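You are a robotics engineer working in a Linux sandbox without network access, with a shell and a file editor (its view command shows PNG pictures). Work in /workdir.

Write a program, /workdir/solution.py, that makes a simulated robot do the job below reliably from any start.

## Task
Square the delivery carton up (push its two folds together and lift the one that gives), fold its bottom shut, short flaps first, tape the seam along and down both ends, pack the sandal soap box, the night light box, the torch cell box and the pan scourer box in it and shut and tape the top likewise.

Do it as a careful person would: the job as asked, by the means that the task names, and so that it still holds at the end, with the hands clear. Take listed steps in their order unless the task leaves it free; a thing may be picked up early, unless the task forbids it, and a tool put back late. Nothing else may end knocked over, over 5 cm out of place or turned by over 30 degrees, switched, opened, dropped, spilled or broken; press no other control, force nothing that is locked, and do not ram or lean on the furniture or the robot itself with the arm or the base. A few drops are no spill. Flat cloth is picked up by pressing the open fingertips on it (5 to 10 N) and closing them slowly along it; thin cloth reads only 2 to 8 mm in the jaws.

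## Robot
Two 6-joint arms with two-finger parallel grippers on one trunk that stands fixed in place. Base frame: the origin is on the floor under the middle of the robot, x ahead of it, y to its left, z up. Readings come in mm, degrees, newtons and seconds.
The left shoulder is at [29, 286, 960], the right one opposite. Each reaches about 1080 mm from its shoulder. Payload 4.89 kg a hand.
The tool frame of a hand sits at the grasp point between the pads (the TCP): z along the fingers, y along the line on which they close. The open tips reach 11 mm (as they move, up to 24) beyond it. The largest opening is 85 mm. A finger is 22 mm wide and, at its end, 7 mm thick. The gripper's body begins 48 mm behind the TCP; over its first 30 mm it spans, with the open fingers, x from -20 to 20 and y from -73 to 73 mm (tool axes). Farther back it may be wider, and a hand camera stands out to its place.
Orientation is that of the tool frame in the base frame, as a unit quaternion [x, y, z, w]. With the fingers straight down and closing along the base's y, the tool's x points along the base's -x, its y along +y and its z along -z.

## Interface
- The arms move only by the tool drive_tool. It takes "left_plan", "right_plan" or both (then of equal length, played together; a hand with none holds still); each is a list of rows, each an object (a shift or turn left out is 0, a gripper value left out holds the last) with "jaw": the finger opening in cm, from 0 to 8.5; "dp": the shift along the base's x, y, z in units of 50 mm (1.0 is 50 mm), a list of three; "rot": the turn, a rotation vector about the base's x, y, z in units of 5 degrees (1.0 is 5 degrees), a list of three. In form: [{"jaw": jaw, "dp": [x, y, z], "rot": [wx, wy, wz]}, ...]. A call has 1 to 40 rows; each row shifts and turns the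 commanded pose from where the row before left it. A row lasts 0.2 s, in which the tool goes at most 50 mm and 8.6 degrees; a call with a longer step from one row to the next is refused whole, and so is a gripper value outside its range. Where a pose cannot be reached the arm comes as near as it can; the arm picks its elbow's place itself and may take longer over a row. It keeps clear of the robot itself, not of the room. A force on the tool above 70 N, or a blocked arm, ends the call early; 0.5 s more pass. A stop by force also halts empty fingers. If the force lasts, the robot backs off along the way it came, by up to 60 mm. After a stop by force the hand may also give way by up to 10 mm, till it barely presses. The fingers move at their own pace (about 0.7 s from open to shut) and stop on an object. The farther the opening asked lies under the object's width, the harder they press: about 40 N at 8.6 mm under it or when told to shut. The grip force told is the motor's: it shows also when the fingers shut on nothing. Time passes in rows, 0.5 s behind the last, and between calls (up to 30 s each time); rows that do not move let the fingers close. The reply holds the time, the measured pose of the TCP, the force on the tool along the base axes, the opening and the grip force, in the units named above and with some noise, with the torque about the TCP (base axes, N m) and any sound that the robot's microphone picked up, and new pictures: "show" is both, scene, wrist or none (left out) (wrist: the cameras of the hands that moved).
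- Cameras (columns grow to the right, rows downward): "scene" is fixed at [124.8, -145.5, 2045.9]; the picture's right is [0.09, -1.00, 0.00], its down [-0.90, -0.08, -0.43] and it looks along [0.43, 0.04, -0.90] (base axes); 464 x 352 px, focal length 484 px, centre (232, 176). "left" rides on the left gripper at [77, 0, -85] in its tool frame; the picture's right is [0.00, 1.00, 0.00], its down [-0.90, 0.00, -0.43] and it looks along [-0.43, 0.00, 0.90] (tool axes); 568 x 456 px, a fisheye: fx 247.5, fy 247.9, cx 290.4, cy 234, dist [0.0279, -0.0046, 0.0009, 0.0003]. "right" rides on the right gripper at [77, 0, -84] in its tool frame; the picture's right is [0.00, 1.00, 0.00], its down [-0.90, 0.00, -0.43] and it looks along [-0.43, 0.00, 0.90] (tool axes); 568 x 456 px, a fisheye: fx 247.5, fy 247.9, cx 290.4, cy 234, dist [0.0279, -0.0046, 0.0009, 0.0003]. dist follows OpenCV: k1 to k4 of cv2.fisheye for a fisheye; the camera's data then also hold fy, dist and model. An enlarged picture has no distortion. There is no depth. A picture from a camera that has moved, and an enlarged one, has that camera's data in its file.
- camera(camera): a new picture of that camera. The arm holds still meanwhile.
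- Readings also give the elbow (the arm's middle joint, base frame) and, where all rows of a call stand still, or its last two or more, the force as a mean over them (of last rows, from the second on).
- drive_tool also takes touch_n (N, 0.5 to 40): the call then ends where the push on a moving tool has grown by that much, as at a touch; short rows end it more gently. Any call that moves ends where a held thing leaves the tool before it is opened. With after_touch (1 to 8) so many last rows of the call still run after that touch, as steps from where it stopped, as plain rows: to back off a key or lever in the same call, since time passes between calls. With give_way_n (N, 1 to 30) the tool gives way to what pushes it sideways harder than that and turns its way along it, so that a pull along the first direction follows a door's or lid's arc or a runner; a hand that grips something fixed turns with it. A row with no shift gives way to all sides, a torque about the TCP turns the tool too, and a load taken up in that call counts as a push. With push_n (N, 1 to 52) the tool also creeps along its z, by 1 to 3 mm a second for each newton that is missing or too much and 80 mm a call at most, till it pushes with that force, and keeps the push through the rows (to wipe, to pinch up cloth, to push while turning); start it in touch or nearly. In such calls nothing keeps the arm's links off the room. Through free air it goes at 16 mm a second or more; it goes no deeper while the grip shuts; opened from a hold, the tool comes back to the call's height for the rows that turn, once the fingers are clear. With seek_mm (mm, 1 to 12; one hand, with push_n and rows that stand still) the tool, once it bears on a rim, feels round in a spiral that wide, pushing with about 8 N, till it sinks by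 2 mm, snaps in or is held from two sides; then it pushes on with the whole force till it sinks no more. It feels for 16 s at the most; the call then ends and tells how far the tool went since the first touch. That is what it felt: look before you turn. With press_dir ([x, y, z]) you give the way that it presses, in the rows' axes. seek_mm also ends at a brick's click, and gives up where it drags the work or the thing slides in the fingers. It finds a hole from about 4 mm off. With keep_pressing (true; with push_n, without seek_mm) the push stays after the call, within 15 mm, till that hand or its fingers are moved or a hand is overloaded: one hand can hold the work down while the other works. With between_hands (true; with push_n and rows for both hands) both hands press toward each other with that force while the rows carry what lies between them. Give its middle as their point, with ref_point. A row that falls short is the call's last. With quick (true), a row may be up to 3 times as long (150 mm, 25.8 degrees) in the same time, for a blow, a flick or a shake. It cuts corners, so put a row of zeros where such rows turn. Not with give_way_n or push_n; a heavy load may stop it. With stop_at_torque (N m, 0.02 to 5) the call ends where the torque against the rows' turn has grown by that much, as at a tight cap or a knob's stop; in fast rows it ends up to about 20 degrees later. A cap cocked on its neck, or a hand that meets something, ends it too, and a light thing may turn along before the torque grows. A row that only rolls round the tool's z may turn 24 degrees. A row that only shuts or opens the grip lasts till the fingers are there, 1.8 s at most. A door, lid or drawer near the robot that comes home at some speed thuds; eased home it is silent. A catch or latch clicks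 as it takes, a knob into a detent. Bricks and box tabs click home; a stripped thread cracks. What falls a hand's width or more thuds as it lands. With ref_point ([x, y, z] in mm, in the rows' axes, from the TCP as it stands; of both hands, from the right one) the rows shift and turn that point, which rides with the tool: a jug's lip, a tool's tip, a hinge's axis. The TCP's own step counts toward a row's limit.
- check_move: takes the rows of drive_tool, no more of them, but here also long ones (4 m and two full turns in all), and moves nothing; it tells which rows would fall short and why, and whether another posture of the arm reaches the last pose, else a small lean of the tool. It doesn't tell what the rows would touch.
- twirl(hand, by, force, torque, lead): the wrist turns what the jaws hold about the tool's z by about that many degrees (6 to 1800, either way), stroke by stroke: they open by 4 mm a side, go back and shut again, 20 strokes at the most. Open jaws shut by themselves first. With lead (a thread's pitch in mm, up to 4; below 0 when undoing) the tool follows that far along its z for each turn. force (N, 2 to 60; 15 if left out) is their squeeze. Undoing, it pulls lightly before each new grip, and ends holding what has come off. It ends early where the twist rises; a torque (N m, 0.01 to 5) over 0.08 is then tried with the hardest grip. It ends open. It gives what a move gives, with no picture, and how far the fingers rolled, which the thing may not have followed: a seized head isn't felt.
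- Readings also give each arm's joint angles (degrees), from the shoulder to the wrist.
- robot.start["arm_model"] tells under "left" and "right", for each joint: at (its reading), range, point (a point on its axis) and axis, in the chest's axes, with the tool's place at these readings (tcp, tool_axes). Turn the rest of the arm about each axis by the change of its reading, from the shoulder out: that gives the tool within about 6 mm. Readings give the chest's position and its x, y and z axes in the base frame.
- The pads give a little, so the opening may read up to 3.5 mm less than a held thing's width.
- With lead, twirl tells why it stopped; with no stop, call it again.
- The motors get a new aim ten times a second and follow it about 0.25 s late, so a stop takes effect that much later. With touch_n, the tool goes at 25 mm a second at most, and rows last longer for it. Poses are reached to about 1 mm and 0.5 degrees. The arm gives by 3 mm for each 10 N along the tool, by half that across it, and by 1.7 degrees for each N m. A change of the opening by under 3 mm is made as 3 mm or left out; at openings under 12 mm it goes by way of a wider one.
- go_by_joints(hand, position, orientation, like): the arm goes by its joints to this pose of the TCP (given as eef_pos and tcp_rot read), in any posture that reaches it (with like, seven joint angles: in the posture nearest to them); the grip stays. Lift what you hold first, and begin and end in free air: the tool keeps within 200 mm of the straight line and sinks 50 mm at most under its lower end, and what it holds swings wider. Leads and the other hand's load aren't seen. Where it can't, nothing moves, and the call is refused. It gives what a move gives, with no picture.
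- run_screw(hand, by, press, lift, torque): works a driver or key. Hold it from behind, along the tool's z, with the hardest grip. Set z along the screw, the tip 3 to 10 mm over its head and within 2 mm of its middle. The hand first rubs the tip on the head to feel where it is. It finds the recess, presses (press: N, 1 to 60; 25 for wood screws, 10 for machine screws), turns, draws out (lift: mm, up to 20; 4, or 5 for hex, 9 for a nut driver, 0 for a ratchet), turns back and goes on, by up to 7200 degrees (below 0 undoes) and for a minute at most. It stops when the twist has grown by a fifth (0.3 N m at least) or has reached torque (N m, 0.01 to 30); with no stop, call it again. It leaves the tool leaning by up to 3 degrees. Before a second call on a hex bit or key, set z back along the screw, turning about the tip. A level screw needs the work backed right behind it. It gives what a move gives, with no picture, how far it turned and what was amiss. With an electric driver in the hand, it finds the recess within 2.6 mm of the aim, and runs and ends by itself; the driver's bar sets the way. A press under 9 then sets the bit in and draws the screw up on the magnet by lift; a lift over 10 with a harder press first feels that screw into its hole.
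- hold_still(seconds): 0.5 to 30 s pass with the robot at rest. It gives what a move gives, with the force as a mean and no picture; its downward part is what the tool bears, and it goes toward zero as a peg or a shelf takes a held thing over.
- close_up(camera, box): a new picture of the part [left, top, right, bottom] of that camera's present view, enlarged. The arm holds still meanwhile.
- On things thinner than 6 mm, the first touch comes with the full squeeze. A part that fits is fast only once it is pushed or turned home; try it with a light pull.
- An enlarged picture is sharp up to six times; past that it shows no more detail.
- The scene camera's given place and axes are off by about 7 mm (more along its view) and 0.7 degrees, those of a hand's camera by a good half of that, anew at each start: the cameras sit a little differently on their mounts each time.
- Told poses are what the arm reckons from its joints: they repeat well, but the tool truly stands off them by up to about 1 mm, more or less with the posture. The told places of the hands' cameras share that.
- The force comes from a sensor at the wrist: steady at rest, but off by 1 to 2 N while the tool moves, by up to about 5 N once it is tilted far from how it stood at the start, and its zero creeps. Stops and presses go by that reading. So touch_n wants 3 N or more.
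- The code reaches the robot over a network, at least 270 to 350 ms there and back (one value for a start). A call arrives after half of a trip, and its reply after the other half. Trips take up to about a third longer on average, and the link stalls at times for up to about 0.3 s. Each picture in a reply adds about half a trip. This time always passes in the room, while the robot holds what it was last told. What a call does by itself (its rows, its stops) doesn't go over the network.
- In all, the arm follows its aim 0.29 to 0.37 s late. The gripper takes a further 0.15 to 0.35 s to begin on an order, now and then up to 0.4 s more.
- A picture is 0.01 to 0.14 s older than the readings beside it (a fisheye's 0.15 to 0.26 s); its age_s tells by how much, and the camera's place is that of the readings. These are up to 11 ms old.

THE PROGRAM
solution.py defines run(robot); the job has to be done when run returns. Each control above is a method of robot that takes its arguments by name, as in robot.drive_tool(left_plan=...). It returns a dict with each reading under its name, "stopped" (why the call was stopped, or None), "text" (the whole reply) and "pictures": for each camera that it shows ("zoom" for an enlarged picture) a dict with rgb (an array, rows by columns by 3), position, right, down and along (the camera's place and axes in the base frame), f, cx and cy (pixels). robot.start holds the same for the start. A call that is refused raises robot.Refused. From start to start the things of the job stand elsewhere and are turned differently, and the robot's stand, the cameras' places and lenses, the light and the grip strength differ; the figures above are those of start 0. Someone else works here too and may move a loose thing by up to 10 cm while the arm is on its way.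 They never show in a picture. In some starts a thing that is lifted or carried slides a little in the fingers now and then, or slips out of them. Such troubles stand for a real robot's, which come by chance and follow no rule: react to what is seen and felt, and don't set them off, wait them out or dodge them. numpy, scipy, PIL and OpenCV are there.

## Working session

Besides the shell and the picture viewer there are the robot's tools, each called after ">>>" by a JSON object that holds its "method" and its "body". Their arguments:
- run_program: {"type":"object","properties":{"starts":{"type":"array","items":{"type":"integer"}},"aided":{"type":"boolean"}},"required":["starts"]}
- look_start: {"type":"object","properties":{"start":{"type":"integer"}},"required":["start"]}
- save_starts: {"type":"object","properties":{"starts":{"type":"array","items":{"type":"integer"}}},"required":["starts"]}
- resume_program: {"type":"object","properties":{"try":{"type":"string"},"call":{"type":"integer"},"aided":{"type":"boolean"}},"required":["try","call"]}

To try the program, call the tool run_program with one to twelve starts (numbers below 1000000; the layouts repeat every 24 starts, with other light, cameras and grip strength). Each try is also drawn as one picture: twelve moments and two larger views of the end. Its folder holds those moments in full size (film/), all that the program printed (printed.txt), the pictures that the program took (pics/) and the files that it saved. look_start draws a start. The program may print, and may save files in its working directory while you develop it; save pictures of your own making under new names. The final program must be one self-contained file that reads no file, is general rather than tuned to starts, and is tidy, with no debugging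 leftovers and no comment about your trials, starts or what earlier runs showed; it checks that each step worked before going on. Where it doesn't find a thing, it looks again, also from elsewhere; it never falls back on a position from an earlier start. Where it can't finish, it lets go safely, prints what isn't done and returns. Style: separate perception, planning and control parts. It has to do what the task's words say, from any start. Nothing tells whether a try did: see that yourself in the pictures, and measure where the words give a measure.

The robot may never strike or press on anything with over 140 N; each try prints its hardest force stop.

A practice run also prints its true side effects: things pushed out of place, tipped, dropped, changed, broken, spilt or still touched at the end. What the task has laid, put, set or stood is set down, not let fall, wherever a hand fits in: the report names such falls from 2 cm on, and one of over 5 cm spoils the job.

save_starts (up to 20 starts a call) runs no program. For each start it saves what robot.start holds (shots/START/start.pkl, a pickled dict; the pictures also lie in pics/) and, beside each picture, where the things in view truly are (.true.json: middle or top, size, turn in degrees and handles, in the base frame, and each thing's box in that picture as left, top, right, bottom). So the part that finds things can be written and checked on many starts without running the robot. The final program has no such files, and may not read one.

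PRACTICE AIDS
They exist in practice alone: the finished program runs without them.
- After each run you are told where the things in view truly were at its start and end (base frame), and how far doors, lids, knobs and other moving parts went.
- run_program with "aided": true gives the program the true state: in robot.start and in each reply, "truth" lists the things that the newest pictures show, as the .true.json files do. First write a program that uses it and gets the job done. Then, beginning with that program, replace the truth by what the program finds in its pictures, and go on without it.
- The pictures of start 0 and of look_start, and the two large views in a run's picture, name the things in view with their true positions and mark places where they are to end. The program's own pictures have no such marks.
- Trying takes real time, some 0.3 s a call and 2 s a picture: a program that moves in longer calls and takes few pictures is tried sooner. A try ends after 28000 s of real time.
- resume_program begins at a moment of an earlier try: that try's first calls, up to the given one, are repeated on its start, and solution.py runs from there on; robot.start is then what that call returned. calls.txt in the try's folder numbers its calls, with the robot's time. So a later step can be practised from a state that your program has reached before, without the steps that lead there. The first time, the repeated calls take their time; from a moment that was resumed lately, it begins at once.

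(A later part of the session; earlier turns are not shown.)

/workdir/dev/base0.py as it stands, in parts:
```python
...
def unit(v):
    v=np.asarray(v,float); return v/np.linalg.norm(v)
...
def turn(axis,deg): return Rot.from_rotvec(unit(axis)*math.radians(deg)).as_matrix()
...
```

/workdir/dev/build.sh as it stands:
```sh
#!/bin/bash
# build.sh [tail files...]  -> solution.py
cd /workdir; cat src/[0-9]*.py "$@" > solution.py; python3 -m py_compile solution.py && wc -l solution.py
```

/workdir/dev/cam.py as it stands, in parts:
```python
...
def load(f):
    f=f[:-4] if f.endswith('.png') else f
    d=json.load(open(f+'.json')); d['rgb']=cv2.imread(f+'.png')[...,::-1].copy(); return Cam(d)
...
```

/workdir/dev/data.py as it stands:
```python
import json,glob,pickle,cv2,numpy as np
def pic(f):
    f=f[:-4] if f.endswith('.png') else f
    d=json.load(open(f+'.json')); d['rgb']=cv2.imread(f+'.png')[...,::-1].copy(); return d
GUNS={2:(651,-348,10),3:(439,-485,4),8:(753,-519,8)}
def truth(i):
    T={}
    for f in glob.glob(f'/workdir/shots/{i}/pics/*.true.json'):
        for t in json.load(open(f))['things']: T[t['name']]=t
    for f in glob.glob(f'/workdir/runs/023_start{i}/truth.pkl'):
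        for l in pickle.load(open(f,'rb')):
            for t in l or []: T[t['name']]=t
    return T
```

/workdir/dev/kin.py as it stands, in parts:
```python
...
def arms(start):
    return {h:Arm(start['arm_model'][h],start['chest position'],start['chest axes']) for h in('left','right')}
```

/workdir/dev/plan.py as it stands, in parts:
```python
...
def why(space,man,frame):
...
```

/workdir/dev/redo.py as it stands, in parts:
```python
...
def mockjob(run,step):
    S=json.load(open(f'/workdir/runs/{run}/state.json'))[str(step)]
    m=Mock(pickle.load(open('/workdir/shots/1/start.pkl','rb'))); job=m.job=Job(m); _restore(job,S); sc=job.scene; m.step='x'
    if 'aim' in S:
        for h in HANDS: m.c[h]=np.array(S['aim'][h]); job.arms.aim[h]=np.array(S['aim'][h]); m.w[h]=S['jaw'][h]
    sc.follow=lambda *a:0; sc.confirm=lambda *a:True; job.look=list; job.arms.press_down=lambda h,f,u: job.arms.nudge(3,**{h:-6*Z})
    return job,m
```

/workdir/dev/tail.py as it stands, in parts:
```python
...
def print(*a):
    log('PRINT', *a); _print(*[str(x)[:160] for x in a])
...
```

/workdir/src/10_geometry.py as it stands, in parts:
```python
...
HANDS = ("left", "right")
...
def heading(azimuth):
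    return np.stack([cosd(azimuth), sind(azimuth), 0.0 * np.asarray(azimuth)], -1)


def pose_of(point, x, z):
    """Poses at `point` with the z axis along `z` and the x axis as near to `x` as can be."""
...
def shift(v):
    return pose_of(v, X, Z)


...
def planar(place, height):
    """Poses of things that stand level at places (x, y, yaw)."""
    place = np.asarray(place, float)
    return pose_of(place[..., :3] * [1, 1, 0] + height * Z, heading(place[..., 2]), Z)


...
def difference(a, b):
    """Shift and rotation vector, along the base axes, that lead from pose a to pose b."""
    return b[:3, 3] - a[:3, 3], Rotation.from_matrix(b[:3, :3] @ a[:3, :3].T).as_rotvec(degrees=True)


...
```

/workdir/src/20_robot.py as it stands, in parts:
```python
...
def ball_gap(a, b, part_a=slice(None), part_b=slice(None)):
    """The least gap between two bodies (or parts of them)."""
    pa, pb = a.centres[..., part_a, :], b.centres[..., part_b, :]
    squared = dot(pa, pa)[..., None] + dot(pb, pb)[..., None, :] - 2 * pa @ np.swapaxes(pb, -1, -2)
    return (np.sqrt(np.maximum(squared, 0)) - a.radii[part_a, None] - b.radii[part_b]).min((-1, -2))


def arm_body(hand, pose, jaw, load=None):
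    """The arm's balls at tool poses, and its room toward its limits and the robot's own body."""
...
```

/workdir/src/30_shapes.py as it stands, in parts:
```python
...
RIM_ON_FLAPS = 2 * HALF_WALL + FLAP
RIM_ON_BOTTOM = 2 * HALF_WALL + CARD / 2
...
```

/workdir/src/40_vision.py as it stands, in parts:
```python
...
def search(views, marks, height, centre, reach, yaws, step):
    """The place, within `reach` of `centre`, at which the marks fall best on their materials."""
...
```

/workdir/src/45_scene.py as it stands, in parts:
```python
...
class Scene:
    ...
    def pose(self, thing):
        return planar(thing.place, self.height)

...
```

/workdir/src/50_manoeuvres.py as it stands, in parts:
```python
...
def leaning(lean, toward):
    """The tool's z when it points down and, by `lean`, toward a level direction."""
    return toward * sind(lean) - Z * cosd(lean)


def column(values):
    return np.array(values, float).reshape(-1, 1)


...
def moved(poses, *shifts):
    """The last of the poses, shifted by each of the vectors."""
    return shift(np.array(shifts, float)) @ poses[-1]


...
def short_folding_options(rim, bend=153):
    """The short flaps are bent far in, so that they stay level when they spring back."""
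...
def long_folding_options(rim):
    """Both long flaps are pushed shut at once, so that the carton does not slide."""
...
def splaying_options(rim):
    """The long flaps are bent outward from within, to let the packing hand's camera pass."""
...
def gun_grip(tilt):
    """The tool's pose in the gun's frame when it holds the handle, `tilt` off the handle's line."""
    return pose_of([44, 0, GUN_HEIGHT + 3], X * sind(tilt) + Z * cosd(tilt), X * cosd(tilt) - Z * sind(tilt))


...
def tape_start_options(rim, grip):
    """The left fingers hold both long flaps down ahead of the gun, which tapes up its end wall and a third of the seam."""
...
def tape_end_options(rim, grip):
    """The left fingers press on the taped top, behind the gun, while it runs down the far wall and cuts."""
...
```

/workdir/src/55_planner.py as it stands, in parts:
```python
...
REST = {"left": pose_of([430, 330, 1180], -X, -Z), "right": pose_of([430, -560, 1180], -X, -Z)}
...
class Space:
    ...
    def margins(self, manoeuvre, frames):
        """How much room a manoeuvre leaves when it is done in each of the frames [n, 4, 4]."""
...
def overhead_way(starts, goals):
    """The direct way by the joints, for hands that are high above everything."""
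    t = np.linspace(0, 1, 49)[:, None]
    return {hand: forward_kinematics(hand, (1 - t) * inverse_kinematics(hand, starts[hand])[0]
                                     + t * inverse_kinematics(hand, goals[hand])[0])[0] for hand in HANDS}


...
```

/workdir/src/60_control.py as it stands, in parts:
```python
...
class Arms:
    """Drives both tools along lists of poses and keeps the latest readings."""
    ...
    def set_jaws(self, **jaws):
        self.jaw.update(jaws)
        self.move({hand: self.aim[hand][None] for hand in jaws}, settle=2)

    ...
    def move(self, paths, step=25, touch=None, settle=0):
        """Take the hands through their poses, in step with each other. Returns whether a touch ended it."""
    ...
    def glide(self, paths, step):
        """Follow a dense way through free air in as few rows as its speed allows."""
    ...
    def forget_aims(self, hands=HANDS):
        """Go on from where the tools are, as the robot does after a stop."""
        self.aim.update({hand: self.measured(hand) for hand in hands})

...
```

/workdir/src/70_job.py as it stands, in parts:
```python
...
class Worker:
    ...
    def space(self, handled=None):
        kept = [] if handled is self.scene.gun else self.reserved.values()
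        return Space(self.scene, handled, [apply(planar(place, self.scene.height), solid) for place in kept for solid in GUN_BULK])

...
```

```bash
cd /workdir && for d in runs/039_start*; do awk -v d=${d##*start} '/^==/{st=$2} /locate/{for(i=1;i<=NF;i++) if($i=="moved" && $(i+1)>25) {s=$0; sub(/spread \[[^]]*\]/,"",s); print d, "step",st, substr(s,12,150)}}' $d/log.txt; done | grep -v 'step 5 ' | head -30; echo === 29; sed -n '/== 6 /,/PRINT/p' runs/039_start29/log.txt | grep -v ' cam ' | cut -c1-210 | head -24
```

```text
=== 29
== 6 tape the bottom (call 67, t 226)
  68 t236 travel:1563 r40 L[ 491.5  275.9 1180.1] F[ 0.  -0.6 -0.3] w85/0 R[ 590.9 -493.5  896. ] F[-1.2  1.9  4.6] w50/0 
  69 t239 travel:1563 r10 L[ 430.7  329.3 1179.8] F[ 0.  -1.1 -0.5] w85/0 R[ 589.5 -524.2  857.2] F[-1.3  1.6  4.9] w50/0 
    locate tape gun [ 571.8 -530.5   17.3] share 0.61 moved 2.4 spread [0.7 0.5 0.3] TRUE [ 571. -529.  769.   16.]
    confirm 2.3637254173714526 [ 571.8 -530.5   17.3] []
  71 t244 grip_gun:1864 r9 R[ 614.1 -517.2  772.4] F[-1.1  1.6  4.8] w50/0 
  72 t246 grip_gun:1866 r3 R[ 614.2 -517.2  772.3] F[-1.7  1.   4.9] w22/31 
  73 t248 pick_gun:1876 r10 R[ 614.2 -517.3  837.6] F[-1.3  1.5  4.8] w0/24 stopped in row 5 (right hand): the held thing left the tool; the commanded pose is now the
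PRINT Could not tape the bottom: what the right hand held has slipped out
== 6 tape the bottom (call 77, t 259)
  78 t262 travel:1563 r5 L[ 430.5  329.7 1179.9] F[-0.6 -0.5 -0.4] w85/0 R[ 589.9 -524.5  857.1] F[-1.   1.6  4.6] w50/0 
    locate tape gun [ 571.1 -532.1   18.1] share 0.63 moved 3.0 spread [0.7 0.5 0.3] TRUE [ 570. -531.  769.   17.]
    confirm 3.01064970591524 [ 571.1 -530.2   17.3] []
  80 t267 grip_gun:1864 r9 R[ 613.2 -517.3  772.1] F[-1.3  1.8  5. ] w50/0 
  81 t269 grip_gun:1866 r3 R[ 613.1 -517.3  772.1] F[-1.1  0.9  5.8] w22/31 
  82 t272 pick_gun:1876 r10 R[ 613.3 -517.4  881.3] F[-1.6  1.4  0. ] w22/31 
    gun in hand (array([ 1.6, -0. , -1.6]), array([ 0. , -2.1, -0.1]))
      handle seen [ 569.8 -531.   881.6] true [571.0, -530.0, 880.0]
  84 t282 travel:1563 r40 L[ 429.8  329.9 1179.8] F[-0.2 -0.1  0.4] w85/0 R[ 573.3 -241.7 1204.9] F[-3.4  2.3 -2.2] w22/31 
  85 t285 travel:1563 r11 L[ 429.8  329.9 1179.8] F[-0.2 -0.2  0.1] w85/0 R[ 493.1  -68.5 1163.7] F[-3.   3.5  0.6] w22/31 
  86 t286 lay_tape:1954 r0 L[ 429.8  329.9 1179.8] F[0.  0.  0.1] w85/0 R[ 493.1  -68.5 1163.7] F[-2.6  3.5  0.7] w22/31 
  87 t296 travel:1563 r40 L[ 590.1  -81.4 1084.6] F[-1.3 -0.3 -0.9] w85/0 R[ 696.5 -422.1 1160.4] F[-0.7  0.7  0.8] w22/31 
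  88 t298 travel:1563 r6 L[ 563.3 -187.6 1042.6] F[-1.5  0.3 -0.9] w85/0 R[ 692.1 -420.1 1134.7] F[-0.5  1.3  0.1] w22/31 
    locate carton [ 602.  -255.7  -60.2   90.    90.    52.5   52.8] share 0.85 moved 0.7 spread [0.3 0.4 0.2 4.  4.  1.1 0.7] TRUE [ 535. -294.  866.  -60.]
```

```bash
cd /workdir && awk '/== 6 /{n++} n==2' runs/039_start29/log.txt | grep -v ' cam ' | sed -n '16,200p' | sed -e 's/^ *//' -e 's/lay_tape://' | cut -c1-170 | head -70; grep -A8 'shut_flaps' runs/039_start29/log.txt | grep shut_flaps | cut -c1-200 | head -8
```

```text
confirm 0.728400067594682 [ 602.1 -255.7  -60.3] [90.  90.  52.7 52.9]
gun in hand (array([ 1. ,  0. , -1.2]), array([ 0. , -0.8, -0. ]))
handle seen [ 690.2 -417.2 1181.1] true [693.0, -416.0, 1179.0]
92 t303 1960 r14 L[ 563.7 -187.4  938.5] F[-0.6 -2.   9.6] w87/3 
93 t305 1961 r4 L[ 563.8 -187.9  935.4] F[-0.9 -1.7 10.3] w87/5 
94 t307 1961 r4 L[ 564.2 -187.9  932.9] F[-1.  -1.9 11.6] w88/5 
95 t309 1961 r4 L[ 563.9 -187.9  931.5] F[-0.3 -2.  14.7] w88/6 
96 t310 1961 r3 L[ 564.1 -187.8  931.4] F[-1.8 -1.1 17.6] w88/6 
97 t312 1961 r3 L[ 564.1 -187.8  931.4] F[-0.4 -1.  19.3] w88/7 
98 t315 1962 r9 R[ 688.  -410.1 1063.3] F[-0.9  1.4  0.7] w22/31 
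99 t318 new:2112 r11 R[ 668.3 -376.  1064.9] F[ 2.4 -3.2  0.8] w22/30 heard: rip 
roller at [113.7   0.  133.7] lean 4 want 7.5 felt 5.6 offset [0. 0. 0.]
100 t320 new:2112 r4 R[ 667.7 -374.8 1064.9] F[ 2.8 -3.5  1.3] w22/31 
roller at [113.7   0.  133.7] lean 4 want 7.5 felt 6.1 offset [-2.2  0.   0. ]
101 t321 new:2112 r4 R[ 666.7 -373.2 1065. ] F[ 3.6 -3.9  1.1] w22/31 
roller at [113.7   0.  133.7] lean 4 want 7.5 felt 6.8 offset [-3.9  0.   0. ]
102 t325 new:2112 r13 R[ 654.1 -350.5 1097. ] F[ 1.5 -3.4 -0.6] w22/30 heard: rip, rip 
roller at [113.7   0.  166.7] lean 12 want 7.5 felt 5.8 offset [-3.9  0.   0. ]
103 t327 new:2112 r4 R[ 653.2 -349.  1097.7] F[ 2.  -4.6 -0.5] w22/31 
roller at [113.7   0.  166.7] lean 12 want 7.5 felt 7.1 offset [-5.9  0.   0. ]
104 t331 new:2112 r19 R[ 636.2 -320.1 1122.9] F[-0.3  0.7 11. ] w22/31 heard: rip 
roller at [ 90.    0.  178.7] lean 14 want 9.0 felt 10.3 offset [-5.9  0.   0. ]
105 t334 new:2112 r10 R[ 624.1 -298.9 1123. ] F[-1.1 -0.9 16.5] w22/31 heard: rip, rip 
roller at [ 35.    0.  178.7] lean 5 want 11.0 felt 15.8 offset [-5.9  0.   0. ]
106 t336 new:2112 r4 R[ 624.  -299.2 1122.9] F[ 0.   0.3 12.7] w22/31 
roller at [ 35.    0.  178.7] lean 5 want 11.0 felt 12.0 offset [-5.9  0.   1.8]
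107 t338 1967 r10 L[ 561.9 -184.9  961.8] F[-1.5 -0.7 -1.2] w85/0 stopped in row 4 (left hand): the held thing left the tool; the commanded pose is now the 
108 t340 1967 r7 L[ 538.4 -143.6 1043.3] F[-0.9  0.  -1.7] w85/0 
109 t347 travel:1563 r26 L[ 429.7  330.2 1180.1] F[-0.4 -0.9 -0.3] w85/0 R[ 624.6 -299.1 1122.9] F[-1.   1.5  1.2] w22/31 
110 t353 new:2112 r28 R[ 554.9 -179.  1116. ] F[-2.   0.9  9.7] w22/31 heard: rip, rip, rip 
roller at [-35.    0.  178.7] lean 25 want 11.0 felt 9.0 offset [-5.9  0.   1.8]
111 t355 new:2112 r4 R[ 555.  -179.2 1116. ] F[-2.2  1.2 10.7] w22/30 
roller at [-35.    0.  178.7] lean 25 want 11.0 felt 10.0 offset [-5.9  0.   0.9]
112 t362 new:2112 r32 R[ 487.8  -61.2 1068.7] F[-2.9  2.7  8.7] w22/31 heard: rip, rip, rip 
roller at [-90.    0.  178.7] lean 52 want 10.0 felt 8.0 offset [-5.9  0.   0.9]
113 t364 new:2112 r4 R[ 487.3  -60.9 1068.2] F[-3.1  3.4 10.3] w22/31 
roller at [-90.    0.  178.7] lean 52 want 10.0 felt 9.6 offset [-5.9  0.  -0.5]
114 t370 travel:1563 r26 L[ 662.9 -238.6 1013.8] F[-2.6  0.  -1.1] w20/0 R[ 487.3  -61.  1068.2] F[-3.2  3.   9.4] w22/31 
115 t373 1976 r10 L[ 663.4 -238.4  945.3] F[-3.1 -0.3  2.7] w20/0 
116 t375 1977 r4 L[ 663.5 -238.3  945. ] F[-3.5 -0.8 10.5] w20/0 
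117 t377 1977 r4 L[ 663.7 -238.1  944.8] F[-4.  -0.5 17.5] w20/0 
118 t378 1977 r3 L[ 664.  -237.9  944.7] F[-4.3 -0.2 21.2] w20/1 
119 t382 new:2112 r28 R[ 479.6  -46.9 1070.9] F[-2.5  2.6  4.5] w22/30 heard: rip 
roller at [-113.7    0.   164.7] lean 52 want 8.5 felt -0.8 offset [-5.9  0.  -0.5]
120 t384 new:2112 r5 R[ 481.7  -51.4 1071. ] F[-3.3  2.7  4.8] w22/30 
roller at [-113.7    0.   164.7] lean 52 want 8.5 felt -0.3 offset [-0.9  0.  -0.5]
121 t386 new:2112 r5 R[ 484.   -55.2 1070.8] F[-3.8  4.2  5.9] w22/31 
roller at [-113.7    0.   164.7] lean 52 want 8.5 felt 1.2 offset [ 4.1  0.  -0.5]
122 t388 new:2112 r5 R[ 486.1  -59.9 1070.5] F[-3.4  3.7  6.7] w22/31 
roller at [-113.7    0.   164.7] lean 52 want 8.5 felt 0.6 offset [ 9.1  0.  -0.5]
123 t390 new:2112 r5 R[ 489.2  -64.6 1071. ] F[-3.8  3.1  5. ] w22/31 heard: rip 
roller at [-113.7    0.   164.7] lean 52 want 8.5 felt 0.2 offset [14.1  0.  -0.5]
124 t392 new:2112 r5 R[ 491.2  -68.8 1070.7] F[-3.4  3.8  6. ] w22/31 
roller at [-113.7    0.   164.7] lean 52 want 8.5 felt 0.7 offset [19.1  0.  -0.5]
PRINT Could not tape the bottom: the roller does not meet the carton where it should
125 t394 back_off:1654 r4 L[ 663.7 -239.2  952. ] F[-2.3 -0.8 -1.6] w20/0 R[ 492.1  -69.6 1089.1] F[-3.3  3.   0.5] w22/31 
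126 t397 back_off:1654 r5 L[ 663.5 -238.8  992.5] F[-2.3 -0.9 -1.3] w20/0 R[ 492.5  -69.2 1129.3] F[-3.1  2.8  0.7] w22/31 
127 t401 back_off:1654 r6 L[ 663.2 -238.8 1051.9] F[-2.7 -1.  -1.7] w20/0 R[ 492.   -69.1 1189.4] F[-2.9  3.2  1.5] w22/31 heard: snap 
128 t410 travel:1563 r40 L[ 429.3  329.  1167.1] F[ 0.2 -0.4 -0.1] w20/0 R[ 614.7 -205.8 1198.6] F[-2.9  2.3 -0.5] w22/31 
129 t419 travel:1563 r39 L[ 429.2  329.1 1167.1] F[-0.4 -0.2  0. ] w20/0 R[ 616.  -517.   877.4] F[-1.5  2.2  1.5] w22/31 
gun in hand (array([-0.9,  0.1, -0.8]), array([ 0. , -0.9,  0. ]))
handle seen [ 572.2 -530.1  878.7] true [574.0, -529.0, 874.0]
131 t422 put_gun:1896 r8 R[ 615.5 -516.3  793.3] F[-1.3  2.   1.7] w22/30 
132 t425 put_gun:1897 r12 R[ 615.2 -516.8  771.3] F[-0.8  2.5  3.3] w22/30 stopped in row 12 (right hand): the force on the tool changed by as much as was asked; the
133 t427 release:1552 r3 R[ 615.1 -516.8  771.3] F[-1.4  1.9  5.4] w50/0 
134 t429 put_gun:1900 r7 R[ 591.5 -523.6  861.3] F[-1.1  1.9  5.3] w50/0 
  49 t164 shut_flaps:1843 r7 L[ 531.1 -120.9  988.1] F[-0.6 -0.4  0.5] w0/23 R[ 668.6 -366.4  989. ] F[0.  0.  1.4] w0/25 
  50 t170 shut_flaps:1843 r24 L[ 568.4 -187.3  929.6] F[-1.5 -0.4  6.4] w0/21 R[ 631.2 -299.8  928.1] F[ 0.9 -0.6  3.3] w0/21 
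  51 t173 shut_flaps:1845 r11 L[ 560.3 -174.   897.6] F[-0.3 -4.6  2.8] w0/21 R[ 638.9 -314.8  897. ] F[0.4 3.  2.3] w0/21 
  52 t186 shut_flaps:1846 r0 L[ 560.3 -173.9  897.5] F[ 0.  -4.6  2.7] w0/21 R[ 638.9 -314.9  896.8] F[0.2 2.9 1.4] w0/21 
  53 t190 shut_flaps:1847 r15 L[ 552.2 -157.2 1077.4] F[-0.9 -0.2 -1.2] w0/22 R[ 647.  -330.5 1077.6] F[0.5 0.3 0.6] w0/25 
  60 t203 shut_flaps:1851 r8 L[ 714.6 -189.3  979.2] F[-1.5 -0.3 -0.9] w0/22 R[ 495.8 -317.   979. ] F[2.3 0.  1.7] w0/17 
  61 t207 shut_flaps:1851 r15 L[ 656.9 -222.   991.7] F[ 4.   4.1 -1.6] w0/22 R[ 554.8 -282.9  990.8] F[-3.8 -3.8  1. ] w0/16 
  62 t211 shut_flaps:1854 r12 L[ 621.6 -231.3  945.6] F[ 1.4 -0.5  7.5] w0/21 R[ 590.  -274.   944.4] F[-2.6  1.2 12. ] w0/21 
```

```bash
cd /workdir && sed -n '/^--- 119 /,/^--- 12/p' runs/039_start29/texts.txt | cut -c1-700 | head -30; grep -h -o -i -E '.{80}(short|reach).{120}' runs/03[89]_start*/texts.txt | cut -c1-260 | head
```

```text
--- 119 ['stopped', 'text', 'time_s', 'chest position', 'chest axes', 'heard', 'truth', 'pictures']
time_s: 381.7
left_eef_pos: [664.3, -237.7, 944.7]
left_tcp_rot: [0.772, 0.532, -0.283, 0.201]
left_ft_force: [-3.7, -0.1, 21.3]
left_moment: [0.01, -0.07, 0.05]
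left_width: 20.4
left_finger_force: 0.5
left_joint angles: [28.5, 53.8, 0.0, 50.4, 111.3, 50.0, -79.7]
left_elbow: [357.8, 250.1, 1211.0]
right_eef_pos: [479.6, -46.9, 1070.9]
right_tcp_rot: [-0.368, 0.768, -0.319, 0.417]
right_ft_force: [-2.5, 2.6, 4.5]
right_moment: [-0.35, 0.18, -0.21]
right_width: 22.0
right_finger_force: 30.4
right_joint angles: [46.8, 12.3, 0.0, 120.8, 179.1, 139.6, -26.7]
right_elbow: [117.1, -348.9, 1374.8]
right hand out of reach, approached as far as the arm can: row 11 (row 11: the arm would meet the other arm; short by 4.0 mm and 0.0 degrees)
right joints allow a turn about the tool's z of: [200.0, 0.0]
chest position: [-0.5, 0.1, 960.0]
chest axes: [[1.0, 0.0, 0.0005], [0.0, 1.0, -0.0002], [-0.0005, 0.0002, 1.0]]
heard: rip
--- 123 ['stopped', 'text', 'time_s', 'chest position', 'chest axes', 'heard', 'truth', 'pictures']
```

```bash
cd /workdir && grep -h 'out of reach' runs/03[3-9]_start*/texts.txt | cut -c1-260 | sort | uniq -c | head; head -c 400 runs/039_start29/calls.txt; cat > tmp/t.py <<'E'
import sys; sys.argv=['x']
exec(open('/workdir/dev/rv.py').read())
def P(p,q): T=shift(p); T[:3,:3]=Rotation.from_quat(q).as_matrix(); return T
L=P([664.3,-237.7,944.7],[0.772,0.532,-0.283,0.201]); R=P([479.6,-46.9,1070.9],[-0.368,0.768,-0.319,0.417])
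for d in (0,10,20):
    R2=shift(d*heading(120)-Z*d*.6)@R
    a,b=arm_body('left',L,20),arm_body('right',R2,22)
    D=np.linalg.norm(a.centres[:,None]-b.centres,axis=-1)-a.radii[:,None]-b.radii
    print(d,[(int(i),int(j),round(D[i,j])) for i,j in zip(*np.unravel_index(np.argsort(D.ravel())[:5],D.shape))], b.joints)
job=mockjob('039_start29',6) if 'mockjob' in globals() else None
sc=job.scene; sp=job.space(sc.carton); print(sc.carton.place)
sc.carton.form=np.array([90,90,90,90.])
sp=job.space(sc.carton)
print([round(sp.margins(o,sc.pose(sc.carton)[None])[0]) for o in tape_end_options(RIM_ON_FLAPS,gun_grip(45))])
for o in tape_end_options(RIM_ON_FLAPS,gun_grip(45)): print((sc.pose(sc.carton)@o.phases['hold']['left'][-1])[:3,3],why(sp,o,sc.pose(sc.carton)))
E
cat dev/redo.py | head -30; OMP_NUM_THREADS=1 python3 tmp/t.py
```

```text
      1 right hand out of reach, approached as far as the arm can: row 11 (row 11: the arm would meet the other arm; short by 4.0 mm and 0.0 degrees)
      1 right hand out of reach, approached as far as the arm can: row 4 (row 4: the arm would meet the other arm; short by 3.0 mm and 0.0 degrees)
1 2.6 s drive_tool
2 4.6 s drive_tool
3 4.9 s camera
4 5.4 s camera
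5 9.3 s drive_tool
6 9.7 s camera
7 10.2 s camera
8 16.6 s drive_tool
9 16.9 s camera
10 17.4 s camera
11 17.9 s camera
12 33.2 s drive_tool
13 35.6 s drive_tool
14 39.2 s drive_tool
15 40.6 s hold_still
16 43.4 s drive_tool
17 47.7 s drive_tool
18 48.0 s camera
19 48.5 s camera
20 55.0 s drive_tool
21 60.0 s drive_tool
22 68.9 s # redo.py RUN STEP [LAST]: offline planning from a saved state
import sys; _a=sys.argv; __name__='x'
exec(open('/workdir/dev/dry.py').read())
import json
_t=open('/workdir/dev/tail.py').read(); exec(_t[_t.index('def _table('):_t.index('class Done')])
def mockjob(run,step):
    S=json.load(open(f'/workdir/runs/{run}/state.json'))[str(step)]
    m=Mock(pickle.load(open('/workdir/shots/1/start.pkl','rb'))); job=m.job=Job(m); _restore(job,S); sc=job.scene; m.step='x'
    if 'aim' in S:
        for h in HANDS: m.c[h]=np.array(S['aim'][h]); job.arms.aim[h]=np.array(S['aim'][h]); m.w[h]=S['jaw'][h]
    sc.follow=lambda *a:0; sc.confirm=lambda *a:True; job.look=list; job.arms.press_down=lambda h,f,u: job.arms.nudge(3,**{h:-6*Z})
    return job,m
0 [(5, 19, 42), (5, 20, 42), (5, 21, 54), (4, 20, 69), (4, 19, 72)] [ 46.8  12.3 120.7 179.  139.7 -26.6]
10 [(5, 19, 37), (5, 20, 37), (5, 21, 48), (4, 20, 60), (4, 19, 63)] [ 48.   13.3 120.3 178.6 140.6 -25.3]
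20 [(5, 19, 32), (5, 20, 33), (5, 21, 42), (4, 20, 50), (4, 19, 53)] [ 49.2  14.4 119.9 178.2 141.4 -24. ]Traceback (most recent call last):
  File "/workdir/tmp/t.py", line 11, in <module>
    sc=job.scene; sp=job.space(sc.carton); print(sc.carton.place)
       ^^^^^^^^^
AttributeError: 'tuple' object has no attribute 'scene'
```

```bash
cd /workdir && grep -l check_move dev/*.py; cat dev/e13.py | head -50; head -c 1500 runs/024_start*/log.txt
```

```text
dev/e10.py
dev/e13.py
import pickle
def run(robot):
    rng=np.random.default_rng(1); st=robot.start; out=[]
    def cur(h): 
        P=np.eye(4); P[:3,:3]=Rotation.from_quat(st[h+'_tcp_rot']).as_matrix(); P[:3,3]=st[h+'_eef_pos']; return P
    def rows(P,Ps):
        r=[]
        for Q in Ps:
            d,w=difference(P,Q); r.append({'dp':list(d/50),'rot':list(w/5)}); P=Q
        return r
    st=robot.drive_tool(left_plan=rows(cur('left'),[blend(cur('left'),pose_of([500,620,1150],-X,-Z),t) for t in np.linspace(0,1,21)[1:]]),right_plan=rows(cur('right'),[blend(cur('right'),pose_of([480,-420,1050],-X,-Z),t) for t in np.linspace(0,1,21)[1:]]))
    P0=cur('right'); q0,_=inverse_kinematics('right',P0)
    while len(out)<500:
        p=rng.uniform([120,-700,760],[480,150,1150]); t=rng.uniform(0,75); a=rng.uniform(-180,180)
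        if rng.random()<.6: a=rng.uniform(-60,90)
        P=pose_of(p,heading(rng.uniform(0,360)),heading(a)*sind(t)-Z*cosd(t))
        q,sl=inverse_kinematics('right',P)
        W=p-242*P[:3,2]
        if sl<-12 or (np.hypot(W[0]-60,W[1]+420)>260 and not (W[0]<230 and W[2]<1020)): continue
        ts=np.r_[np.linspace(0,.6,11)[1:],np.linspace(.6,1,31)[1:]]
        Q=q0+(q-q0)*ts[:,None]; Ps,_=forward_kinematics('right',Q)
        try: txt=robot.check_move(right_plan=rows(P0,Ps))['text']
        except robot.Refused as e: txt='REFUSED '+str(e)
        out.append((Q,txt))
    pickle.dump(out,open('probe.pkl','wb'))head: cannot open 'runs/024_start*/log.txt' for reading: No such file or directory
```

```bash
cd /workdir; cat > dev/probe_arms.py <<'E'


import pickle
def run(robot):
    rng=np.random.default_rng(2); arms=Arms(robot); out=[]
    arms.move({h:moved(a[None],X*min(0,500-a[0,3]),X*min(0,500-a[0,3])+Z*(1150-a[2,3])) for h,a in arms.aim.items()},30)
    arms.glide(overhead_way(arms.aim,REST),48); arms.forget_aims()
    def rows(P,Ps):
        r=[]
        for Q in Ps:
            d,w=difference(P,Q); r.append({'dp':list(d/50),'rot':list(w/5)}); P=Q
        return r
    g=gun_grip(45)
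    groups=[('tape_end',tape_end_options(RIM_ON_FLAPS,g)+tape_end_options(RIM_ON_BOTTOM,g),(20,22),150),('tape_start',tape_start_options(RIM_ON_FLAPS,g),(85,22),60),
            ('long',long_folding_options(RIM_ON_FLAPS)+splaying_options(RIM_ON_BOTTOM)+short_folding_options(RIM_ON_FLAPS),(0,0),110),('rand',None,(85,85),130)]
    for name,opts,jaws,count in groups:
        arms.set_jaws(left=jaws[0],right=jaws[1]); n=0
        while n<count:
            F=planar(rng.uniform([400,-380,-130],[800,80,-20]),740)
            if opts:
                o=opts[rng.integers(len(opts))]; P={}
                for ph in list(o.phases.values())[:rng.integers(2,len(o.phases)+1)]:
                    t=rng.random()
                    P.update({h:F@p[round(t*(len(p)-1))] for h,p in ph.items()})
            else:
                P={h:pose_of(F[:3,3]+rng.uniform([-150,-150,100],[150,150,400]),heading(rng.uniform(0,360)),leaning(rng.uniform(0,60),heading(rng.uniform(0,360)))) for h in HANDS}
            a,b=[arm_body(h,P[h],j) for h,j in zip(HANDS,jaws)]
            D=np.linalg.norm(a.centres[:,None]-b.centres,axis=-1)-a.radii[:,None]-b.radii; i,j=np.unravel_index(D.argmin(),D.shape)
            if not -20<D.min()<110 or (min(i,j)>22 and rng.random()<.75): continue
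            u=unit(a.centres[i]-b.centres[j]); s=column(np.linspace(95,-20,30)-D.min())/2
            W={'left':shift(s*u)@P['left'],'right':shift(-s*u)@P['right']}
            lead=overhead_way(arms.aim,{h:W[h][0] for h in HANDS}); W={h:np.vstack([lead[h][4:44:4],W[h]]) for h in HANDS}
            B=[arm_body(h,W[h],j) for h,j in zip(HANDS,jaws)]; gp=ball_gap(*B)
            if min(x.room.min() for x in B)<3 or gp[:11].min()<65 or gp[-1]>10: continue
            try: txt=robot.check_move(**{h+'_plan':rows(arms.aim[h],W[h]) for h in HANDS})['text']
            except robot.Refused as e: txt='REFUSED '+str(e)
            out.append((name,jaws,W,txt)); n+=1
    pickle.dump(out,open('probe.pkl','wb'))
E
dev/build.sh dev/probe_arms.py
```

```text
2104 solution.py
```

>>> {"method": "run_program", "body": {"starts": [33], "aided": true}}

```text
start 33: the program ran to its end; ended at 175 s after 456 calls; force stops 0; side effects: none; picture: runs/040_start33/film.png
truly, at the start (base frame, mm): delivery carton middle [764.0, -180.0, 742.0], turned -53.0 degrees; sandal soap box middle [497.0, 77.0, 760.0], turned -72.0 degrees; delivery carton inside top [729.0, -207.0, 818.0], turned -53.0 degrees; night light box middle [571.0, 105.0, 762.0], turned -77.0 degrees; torch cell box middle [648.0, 118.0, 758.0], turned -73.0 degrees; pan scourer box middle [721.0, 146.0, 763.0], turned -78.0 degrees; picking tray middle [609.0, 111.0, 747.0], turned -75.0 degrees; delivery carton left bottom flap middle [675.0, -203.0, 748.0], turned to 0.0 degrees (shut 90.0, open 0.0); delivery carton front bottom flap middle [693.0, -234.0, 742.0], turned to 0.0 degrees (shut 90.0, open 0.0); delivery carton back bottom flap middle [783.0, -354.0, 751.0], turned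 to 0.0 degrees (shut 90.0, open 0.0); delivery carton left wall middle [743.0, -152.0, 748.0], turned to 2.0 degrees (shut 90.0, open 0.0); delivery carton back wall middle [854.0, -300.0, 751.0], turned to 178.0 degrees (shut 90.0, open 0.0)
truly, at the end (base frame, mm): delivery carton middle [764.0, -180.0, 742.0], turned -53.0 degrees; sandal soap box middle [497.0, 77.0, 760.0], turned -72.0 degrees; delivery carton inside top [729.0, -207.0, 818.0], turned -53.0 degrees; night light box middle [571.0, 105.0, 762.0], turned -77.0 degrees; torch cell box middle [648.0, 118.0, 758.0], turned -73.0 degrees; pan scourer box middle [721.0, 146.0, 763.0], turned -78.0 degrees
truly, parts that move: delivery carton left bottom flap turns from 90 (shut) to 0 (open) degrees: 0 at the start, 0 to 0 on the way, 0 at the end; delivery carton front bottom flap turns from 90 (shut) to 0 (open) degrees: 0 at the start, 0 to 0 on the way, 0 at the end; delivery carton back bottom flap turns from 90 (shut) to 0 (open) degrees: 0 at the start, 0 to 0 on the way, 0 at the end; delivery carton left wall turns from 90 (shut) to 0 (open) degrees: 2 at the start, 2 to 2 on the way, 2 at the end; delivery carton back wall turns from 90 (shut) to 0 (open) degrees: 178 at the start, 178 to 178 on the way, 178 at the end
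```

```bash
cd /workdir && dev/build.sh >/dev/null; cat > tmp/t.py <<'E'
exec(open('/workdir/dev/lib.py').read())
O=pickle.load(open('/workdir/runs/040_start33/probe.pkl','rb'))
print(O[0][3][:700]); print(O[200][3][:500])
E
python3 tmp/t.py
```

```text
every row is in reach
every row is in reach
```

```bash
cd /workdir && cat > tmp/t.py <<'E'
exec(open('/workdir/dev/lib.py').read())
import collections
O=pickle.load(open('/workdir/runs/040_start33/probe.pkl','rb'))
c=collections.Counter((o[0],re.sub(r'[\d.]+','#',o[3])[:130]) for o in O)
for k,v in c.most_common(12): print(v,k)
print([o[3] for o in O if 'other arm' in o[3]][3][:900])
E
python3 tmp/t.py
```

```text
149 ('tape_end', 'every row is in reach')
130 ('rand', 'every row is in reach')
110 ('long', 'every row is in reach')
60 ('tape_start', 'every row is in reach')
1 ('tape_end', 'right hand would fall short: row #, #, #, # (row #: the arm would meet the other arm; short by # mm and # degrees; another posture')Traceback (most recent call last):
  File "/workdir/tmp/t.py", line 6, in <module>
    print([o[3] for o in O if 'other arm' in o[3]][3][:900])
          ~~~~~~~~~~~~~~~~~~~~~~~~~~~~~~~~~~~~~~~~^^^
IndexError: list index out of range
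```

```bash
cd /workdir && python3 - <<'E'
s=open('/workdir/dev/probe_arms.py').read()
i=s.index("            if not -20<D.min()"); j=s.index("    pickle.dump")
s=s[:i]+'''            if not -20<D.min()<130 or P['left'][2,3]<880: continue
            lead=overhead_way(arms.aim,dict(left=P['left'],right=arms.aim['right'])); B=[arm_body(h,lead[h],85) for h in HANDS]
            if B[0].room.min()<10 or ball_gap(*B).min()<80 or B[0].centres[...,2].min()<850 or B[0].centres[...,0].max()>880: continue
            todo=[]
            for _ in range(60):
                R=shift(rng.normal(0,45,3))@P['right']@turn(rng.normal(0,12,3)); b=arm_body('right',R,jaws[1])
                D=np.linalg.norm(a.centres[:,None]-b.centres,axis=-1)-a.radii[:,None]-b.radii; i,j=np.unravel_index(D.argmin(),D.shape)
                if min(i,j)>22 and rng.random()<.8: continue
                W=shift(-column(np.linspace(95,-20,30)-D.min())*unit(a.centres[i]-b.centres[j]))@R
                W=np.vstack([overhead_way(arms.aim,dict(left=P['left'],right=W[0]))['right'][4:44:4],W]); b=arm_body('right',W,jaws[1]); gp=ball_gap(a,b)
                if b.room.min()<3 or gp[:11].min()<60 or gp[-1]>5: continue
                todo.append(W)
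                if len(todo)==6: break
            if len(todo)<3: continue
            try: arms.glide(lead,48)
            except Failed as e: print(e)
            arms.forget_aims()
            for W in todo:
                try: txt=robot.check_move(right_plan=rows(arms.aim['right'],W))['text']
                except robot.Refused as e: txt='REFUSED '+str(e)
                out.append((name,jaws,dict(left=arms.aim['left'],right=W),txt)); n+=1
'''+s[j:]
open('/workdir/dev/probe_arms.py','w').write(s)
E
dev/build.sh dev/probe_arms.py
```

```text
2116 solution.py
```

>>> {"method": "run_program", "body": {"starts": [46], "aided": true}}

```text
start 46: the program ran to its end; ended at 504 s after 549 calls; force stops 0; side effects: none; picture: runs/041_start46/film.png
truly, at the start (base frame, mm): delivery carton middle [802.0, -177.0, 742.0], turned -75.0 degrees; sandal soap box middle [861.0, 182.0, 760.0], turned 103.0 degrees; delivery carton inside top [759.0, -188.0, 818.0], turned -75.0 degrees; night light box middle [786.0, 161.0, 762.0], turned 98.0 degrees; torch cell box middle [707.0, 156.0, 758.0], turned 102.0 degrees; pan scourer box middle [632.0, 135.0, 763.0], turned 97.0 degrees; delivery carton back bottom flap middle [754.0, -345.0, 751.0], turned to 0.0 degrees (shut 90.0, open 0.0); delivery carton front bottom flap middle [716.0, -200.0, 742.0], turned to 0.0 degrees (shut 90.0, open 0.0); delivery carton left bottom flap middle [711.0, -165.0, 748.0], turned to 0.0 degrees (shut 90.0, open 0.0); picking tray middle [746.0, 159.0, 747.0], turned 100.0 degrees; delivery carton back wall middle [840.0, -322.0, 751.0], turned to 178.0 degrees (shut 90.0, open 0.0); delivery carton left wall middle [793.0, -143.0, 748.0], turned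 to 2.0 degrees (shut 90.0, open 0.0)
truly, at the end (base frame, mm): delivery carton middle [802.0, -177.0, 742.0], turned -75.0 degrees; sandal soap box middle [861.0, 182.0, 760.0], turned 103.0 degrees; delivery carton inside top [759.0, -188.0, 818.0], turned -75.0 degrees; night light box middle [786.0, 161.0, 762.0], turned 98.0 degrees; torch cell box middle [707.0, 156.0, 758.0], turned 102.0 degrees; pan scourer box middle [632.0, 135.0, 763.0], turned 97.0 degrees; picking tray middle [746.0, 159.0, 747.0], turned 100.0 degrees; delivery carton left bottom flap middle [711.0, -165.0, 748.0], turned to 0.0 degrees (shut 90.0, open 0.0); delivery carton left wall middle [793.0, -143.0, 748.0], turned to 2.0 degrees (shut 90.0, open 0.0); delivery carton front bottom flap middle [716.0, -200.0, 742.0], turned to 0.0 degrees (shut 90.0, open 0.0); delivery carton left top flap middle [875.0, -121.0, 748.0], turned to 0.0 degrees (shut 90.0, open 0.0); delivery carton front top flap middle [888.0, -154.0, 742.0], turned to 0.0 degrees (shut 90.0, open 0.0)
truly, parts that move: delivery carton back bottom flap turns from 90 (shut) to 0 (open) degrees: 0 at the start, 0 to 0 on the way, 0 at the end; delivery carton front bottom flap turns from 90 (shut) to 0 (open) degrees: 0 at the start, 0 to 0 on the way, 0 at the end; delivery carton left bottom flap turns from 90 (shut) to 0 (open) degrees: 0 at the start, 0 to 0 on the way, 0 at the end; delivery carton back wall turns from 90 (shut) to 0 (open) degrees: 178 at the start, 178 to 178 on the way, 178 at the end; delivery carton left wall turns from 90 (shut) to 0 (open) degrees: 2 at the start, 2 to 2 on the way, 2 at the end; delivery carton left top flap turns from 90 (shut) to 0 (open) degrees: 0 at the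 start, 0 to 0 on the way, 0 at the end; delivery carton front top flap turns from 90 (shut) to 0 (open) degrees: 0 at the start, 0 to 0 on the way, 0 at the end; delivery carton back top flap turns from 90 (shut) to 0 (open) degrees: 0 at the start, 0 to 0 on the way, 0 at the end
```

```bash
cd /workdir && dev/build.sh >/dev/null; cat > tmp/t.py <<'E'
exec(open('/workdir/dev/lib.py').read())
import collections
O=pickle.load(open('/workdir/runs/041_start46/probe.pkl','rb'))
res=collections.defaultdict(list); none=collections.Counter()
def part(i): return 'upper' if i<5 else 'elbow' if i==5 else 'fore' if i<13 else 'foreend' if i==13 else 'w1' if i<17 else 'w2' if i<20 else 'w3' if i<22 else 'grip' if i<24 else 'cam' if i<27 else 'fing'
for name,jaws,W,txt in O:
    a,b=arm_body('left',W['left'],jaws[0]),arm_body('right',W['right'],jaws[1])
    m=re.search(r'row (\d+): the arm would meet the other arm; short by ([\d.]+)',txt)
    k=int(m[1])-1 if m else 39
    D=np.linalg.norm(a.centres[:,None]-b.centres[k],axis=-1)-a.radii[:,None]-b.radii; i,j=np.unravel_index(D.argmin(),D.shape)
    key=tuple(sorted((part(i),part(j))))
    if m: res[key].append(round(D.min()+float(m[2])))
    elif 'every' in txt: none[key]+=1
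for k in sorted(set(res)|set(none)): print(k,len(res[k]),np.percentile(res[k],[0,50,90,100]) if res[k] else '', 'never',none[k])
E
python3 tmp/t.py
```

```text
('cam', 'cam') 0  never 13
('cam', 'elbow') 8 [12.  32.5 43.3 44. ] never 0
('cam', 'fing') 2 [-5.  -2.5 -0.5  0. ] never 68
('cam', 'foreend') 2 [18.  19.5 20.7 21. ] never 0
('cam', 'grip') 6 [-16.  -12.   -4.5  -3. ] never 9
('cam', 'upper') 1 [-8. -8. -8. -8.] never 0
('cam', 'w2') 33 [-1.  4. 10. 13.] never 1
('cam', 'w3') 10 [-4.  -1.   1.2  3. ] never 0
('elbow', 'fing') 8 [14. 26. 46. 46.] never 0
('elbow', 'grip') 5 [20.  29.  44.8 48. ] never 0
('elbow', 'w2') 9 [11.  36.  43.4 49. ] never 0
('elbow', 'w3') 20 [ 5.  32.  44.1 46. ] never 0
('fing', 'fing') 1 [-13. -13. -13. -13.] never 57
('fing', 'fore') 10 [-3.  0.  5. 23.] never 3
('fing', 'grip') 3 [-7.  -6.   1.2  3. ] never 11
('fing', 'upper') 3 [-11.   -9.   -8.2  -8. ] never 0
('fing', 'w1') 11 [ 0.  5. 11. 17.] never 0
('fing', 'w2') 91 [-4.  5.  9. 13.] never 1
('fing', 'w3') 23 [-3.  1.  4.  5.] never 0
('fore', 'w3') 1 [5. 5. 5. 5.] never 3
('grip', 'w2') 5 [-1.   3.   6.6  7. ] never 0
('grip', 'w3') 1 [6. 6. 6. 6.] never 0
('upper', 'w2') 4 [27.  30.5 34.4 35. ] never 0
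('upper', 'w3') 5 [22.  40.  47.4 49. ] never 0
('w1', 'w3') 1 [4. 4. 4. 4.] never 0
('w2', 'w2') 5 [-4.   1.   7.2  8. ] never 0
('w2', 'w3') 18 [-4.   2.   8.2 13. ] never 1
('w3', 'w3') 1 [0. 0. 0. 0.] never 0
```

```bash
cd /workdir && cat >> tmp/t.py <<'E'
print()
pts=[]
for name,jaws,W,txt in O:
    a,b=arm_body('left',W['left'],jaws[0]),arm_body('right',W['right'],jaws[1])
    m=re.search(r'row (\d+): the arm would meet the other arm; short by ([\d.]+)',txt)
    if not m: continue
    k=int(m[1])-1
    D=np.linalg.norm(a.centres[:,None]-b.centres[k],axis=-1)-a.radii[:,None]-b.radii; i,j=np.unravel_index(D.argmin(),D.shape)
    if i>5: continue
    u=unit(b.centres[k,j]-a.centres[i]); along=unit(a.centres[5]-a.centres[0]); side=unit(a.centres[5]-a.centres[6]); n=np.cross(along,side)
    pts.append((i,round(D.min()+float(m[2])),round(u@along,1),round(u@side,1),round(u@n,1)))
print(' '.join('%d:%d(%.1f,%.1f,%.1f)'%p for p in sorted(pts,key=lambda p:p[3])))
E
python3 tmp/t.py | tail -1
```

```text
5:5(0.8,0.2,-0.5) 5:20(0.4,0.4,0.8) 5:17(0.5,0.5,0.6) 5:23(0.5,0.6,-0.6) 5:11(0.6,0.6,0.5) 5:12(0.7,0.6,-0.3) 5:33(0.2,0.6,0.7) 5:31(0.1,0.6,0.8) 5:44(0.0,0.6,0.8) 5:14(0.7,0.6,0.3) 2:-8(0.2,0.7,0.6) 5:16(0.6,0.7,0.3) 5:12(0.7,0.7,0.3) 5:29(0.3,0.7,0.6) 5:24(0.5,0.7,0.5) 5:23(0.6,0.7,0.3) 5:21(0.5,0.7,0.5) 5:31(0.4,0.7,0.6) 4:22(-0.1,0.8,0.6) 4:35(0.1,0.8,0.6) 5:17(0.6,0.8,0.2) 2:-8(0.0,0.8,0.5) 5:26(0.5,0.8,0.2) 5:20(0.6,0.8,0.0) 5:46(-0.1,0.8,0.6) 5:43(0.1,0.8,0.6) 5:35(0.2,0.8,0.6) 5:28(0.4,0.8,0.4) 5:38(0.2,0.8,0.5) 5:32(0.5,0.8,0.4) 4:27(-0.1,0.9,0.4) 4:33(0.0,0.9,0.4) 5:48(-0.1,0.9,0.5) 5:31(0.4,0.9,0.2) 2:-9(-0.1,0.9,0.4) 5:45(0.1,0.9,0.4) 4:28(-0.1,0.9,0.4) 5:43(-0.0,0.9,0.4) 5:38(0.1,0.9,0.3) 5:34(0.3,0.9,0.4) 5:46(-0.1,0.9,0.4) 5:42(-0.0,0.9,0.4) 5:29(0.4,0.9,0.2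) 5:29(0.4,0.9,0.1) 5:41(0.1,0.9,0.4) 5:40(0.2,0.9,0.4) 5:26(0.4,0.9,0.1) 4:45(0.1,0.9,0.4) 5:36(0.1,0.9,0.4) 5:27(0.4,0.9,0.3) 5:49(-0.2,1.0,0.2) 5:44(-0.0,1.0,0.3) 5:33(0.3,1.0,0.2) 2:-11(-0.1,1.0,0.2) 5:38(0.1,1.0,0.2) 4:35(0.0,1.0,0.3) 5:46(0.0,1.0,0.2) 4:40(0.1,1.0,0.3) 4:49(0.2,1.0,0.2)
```

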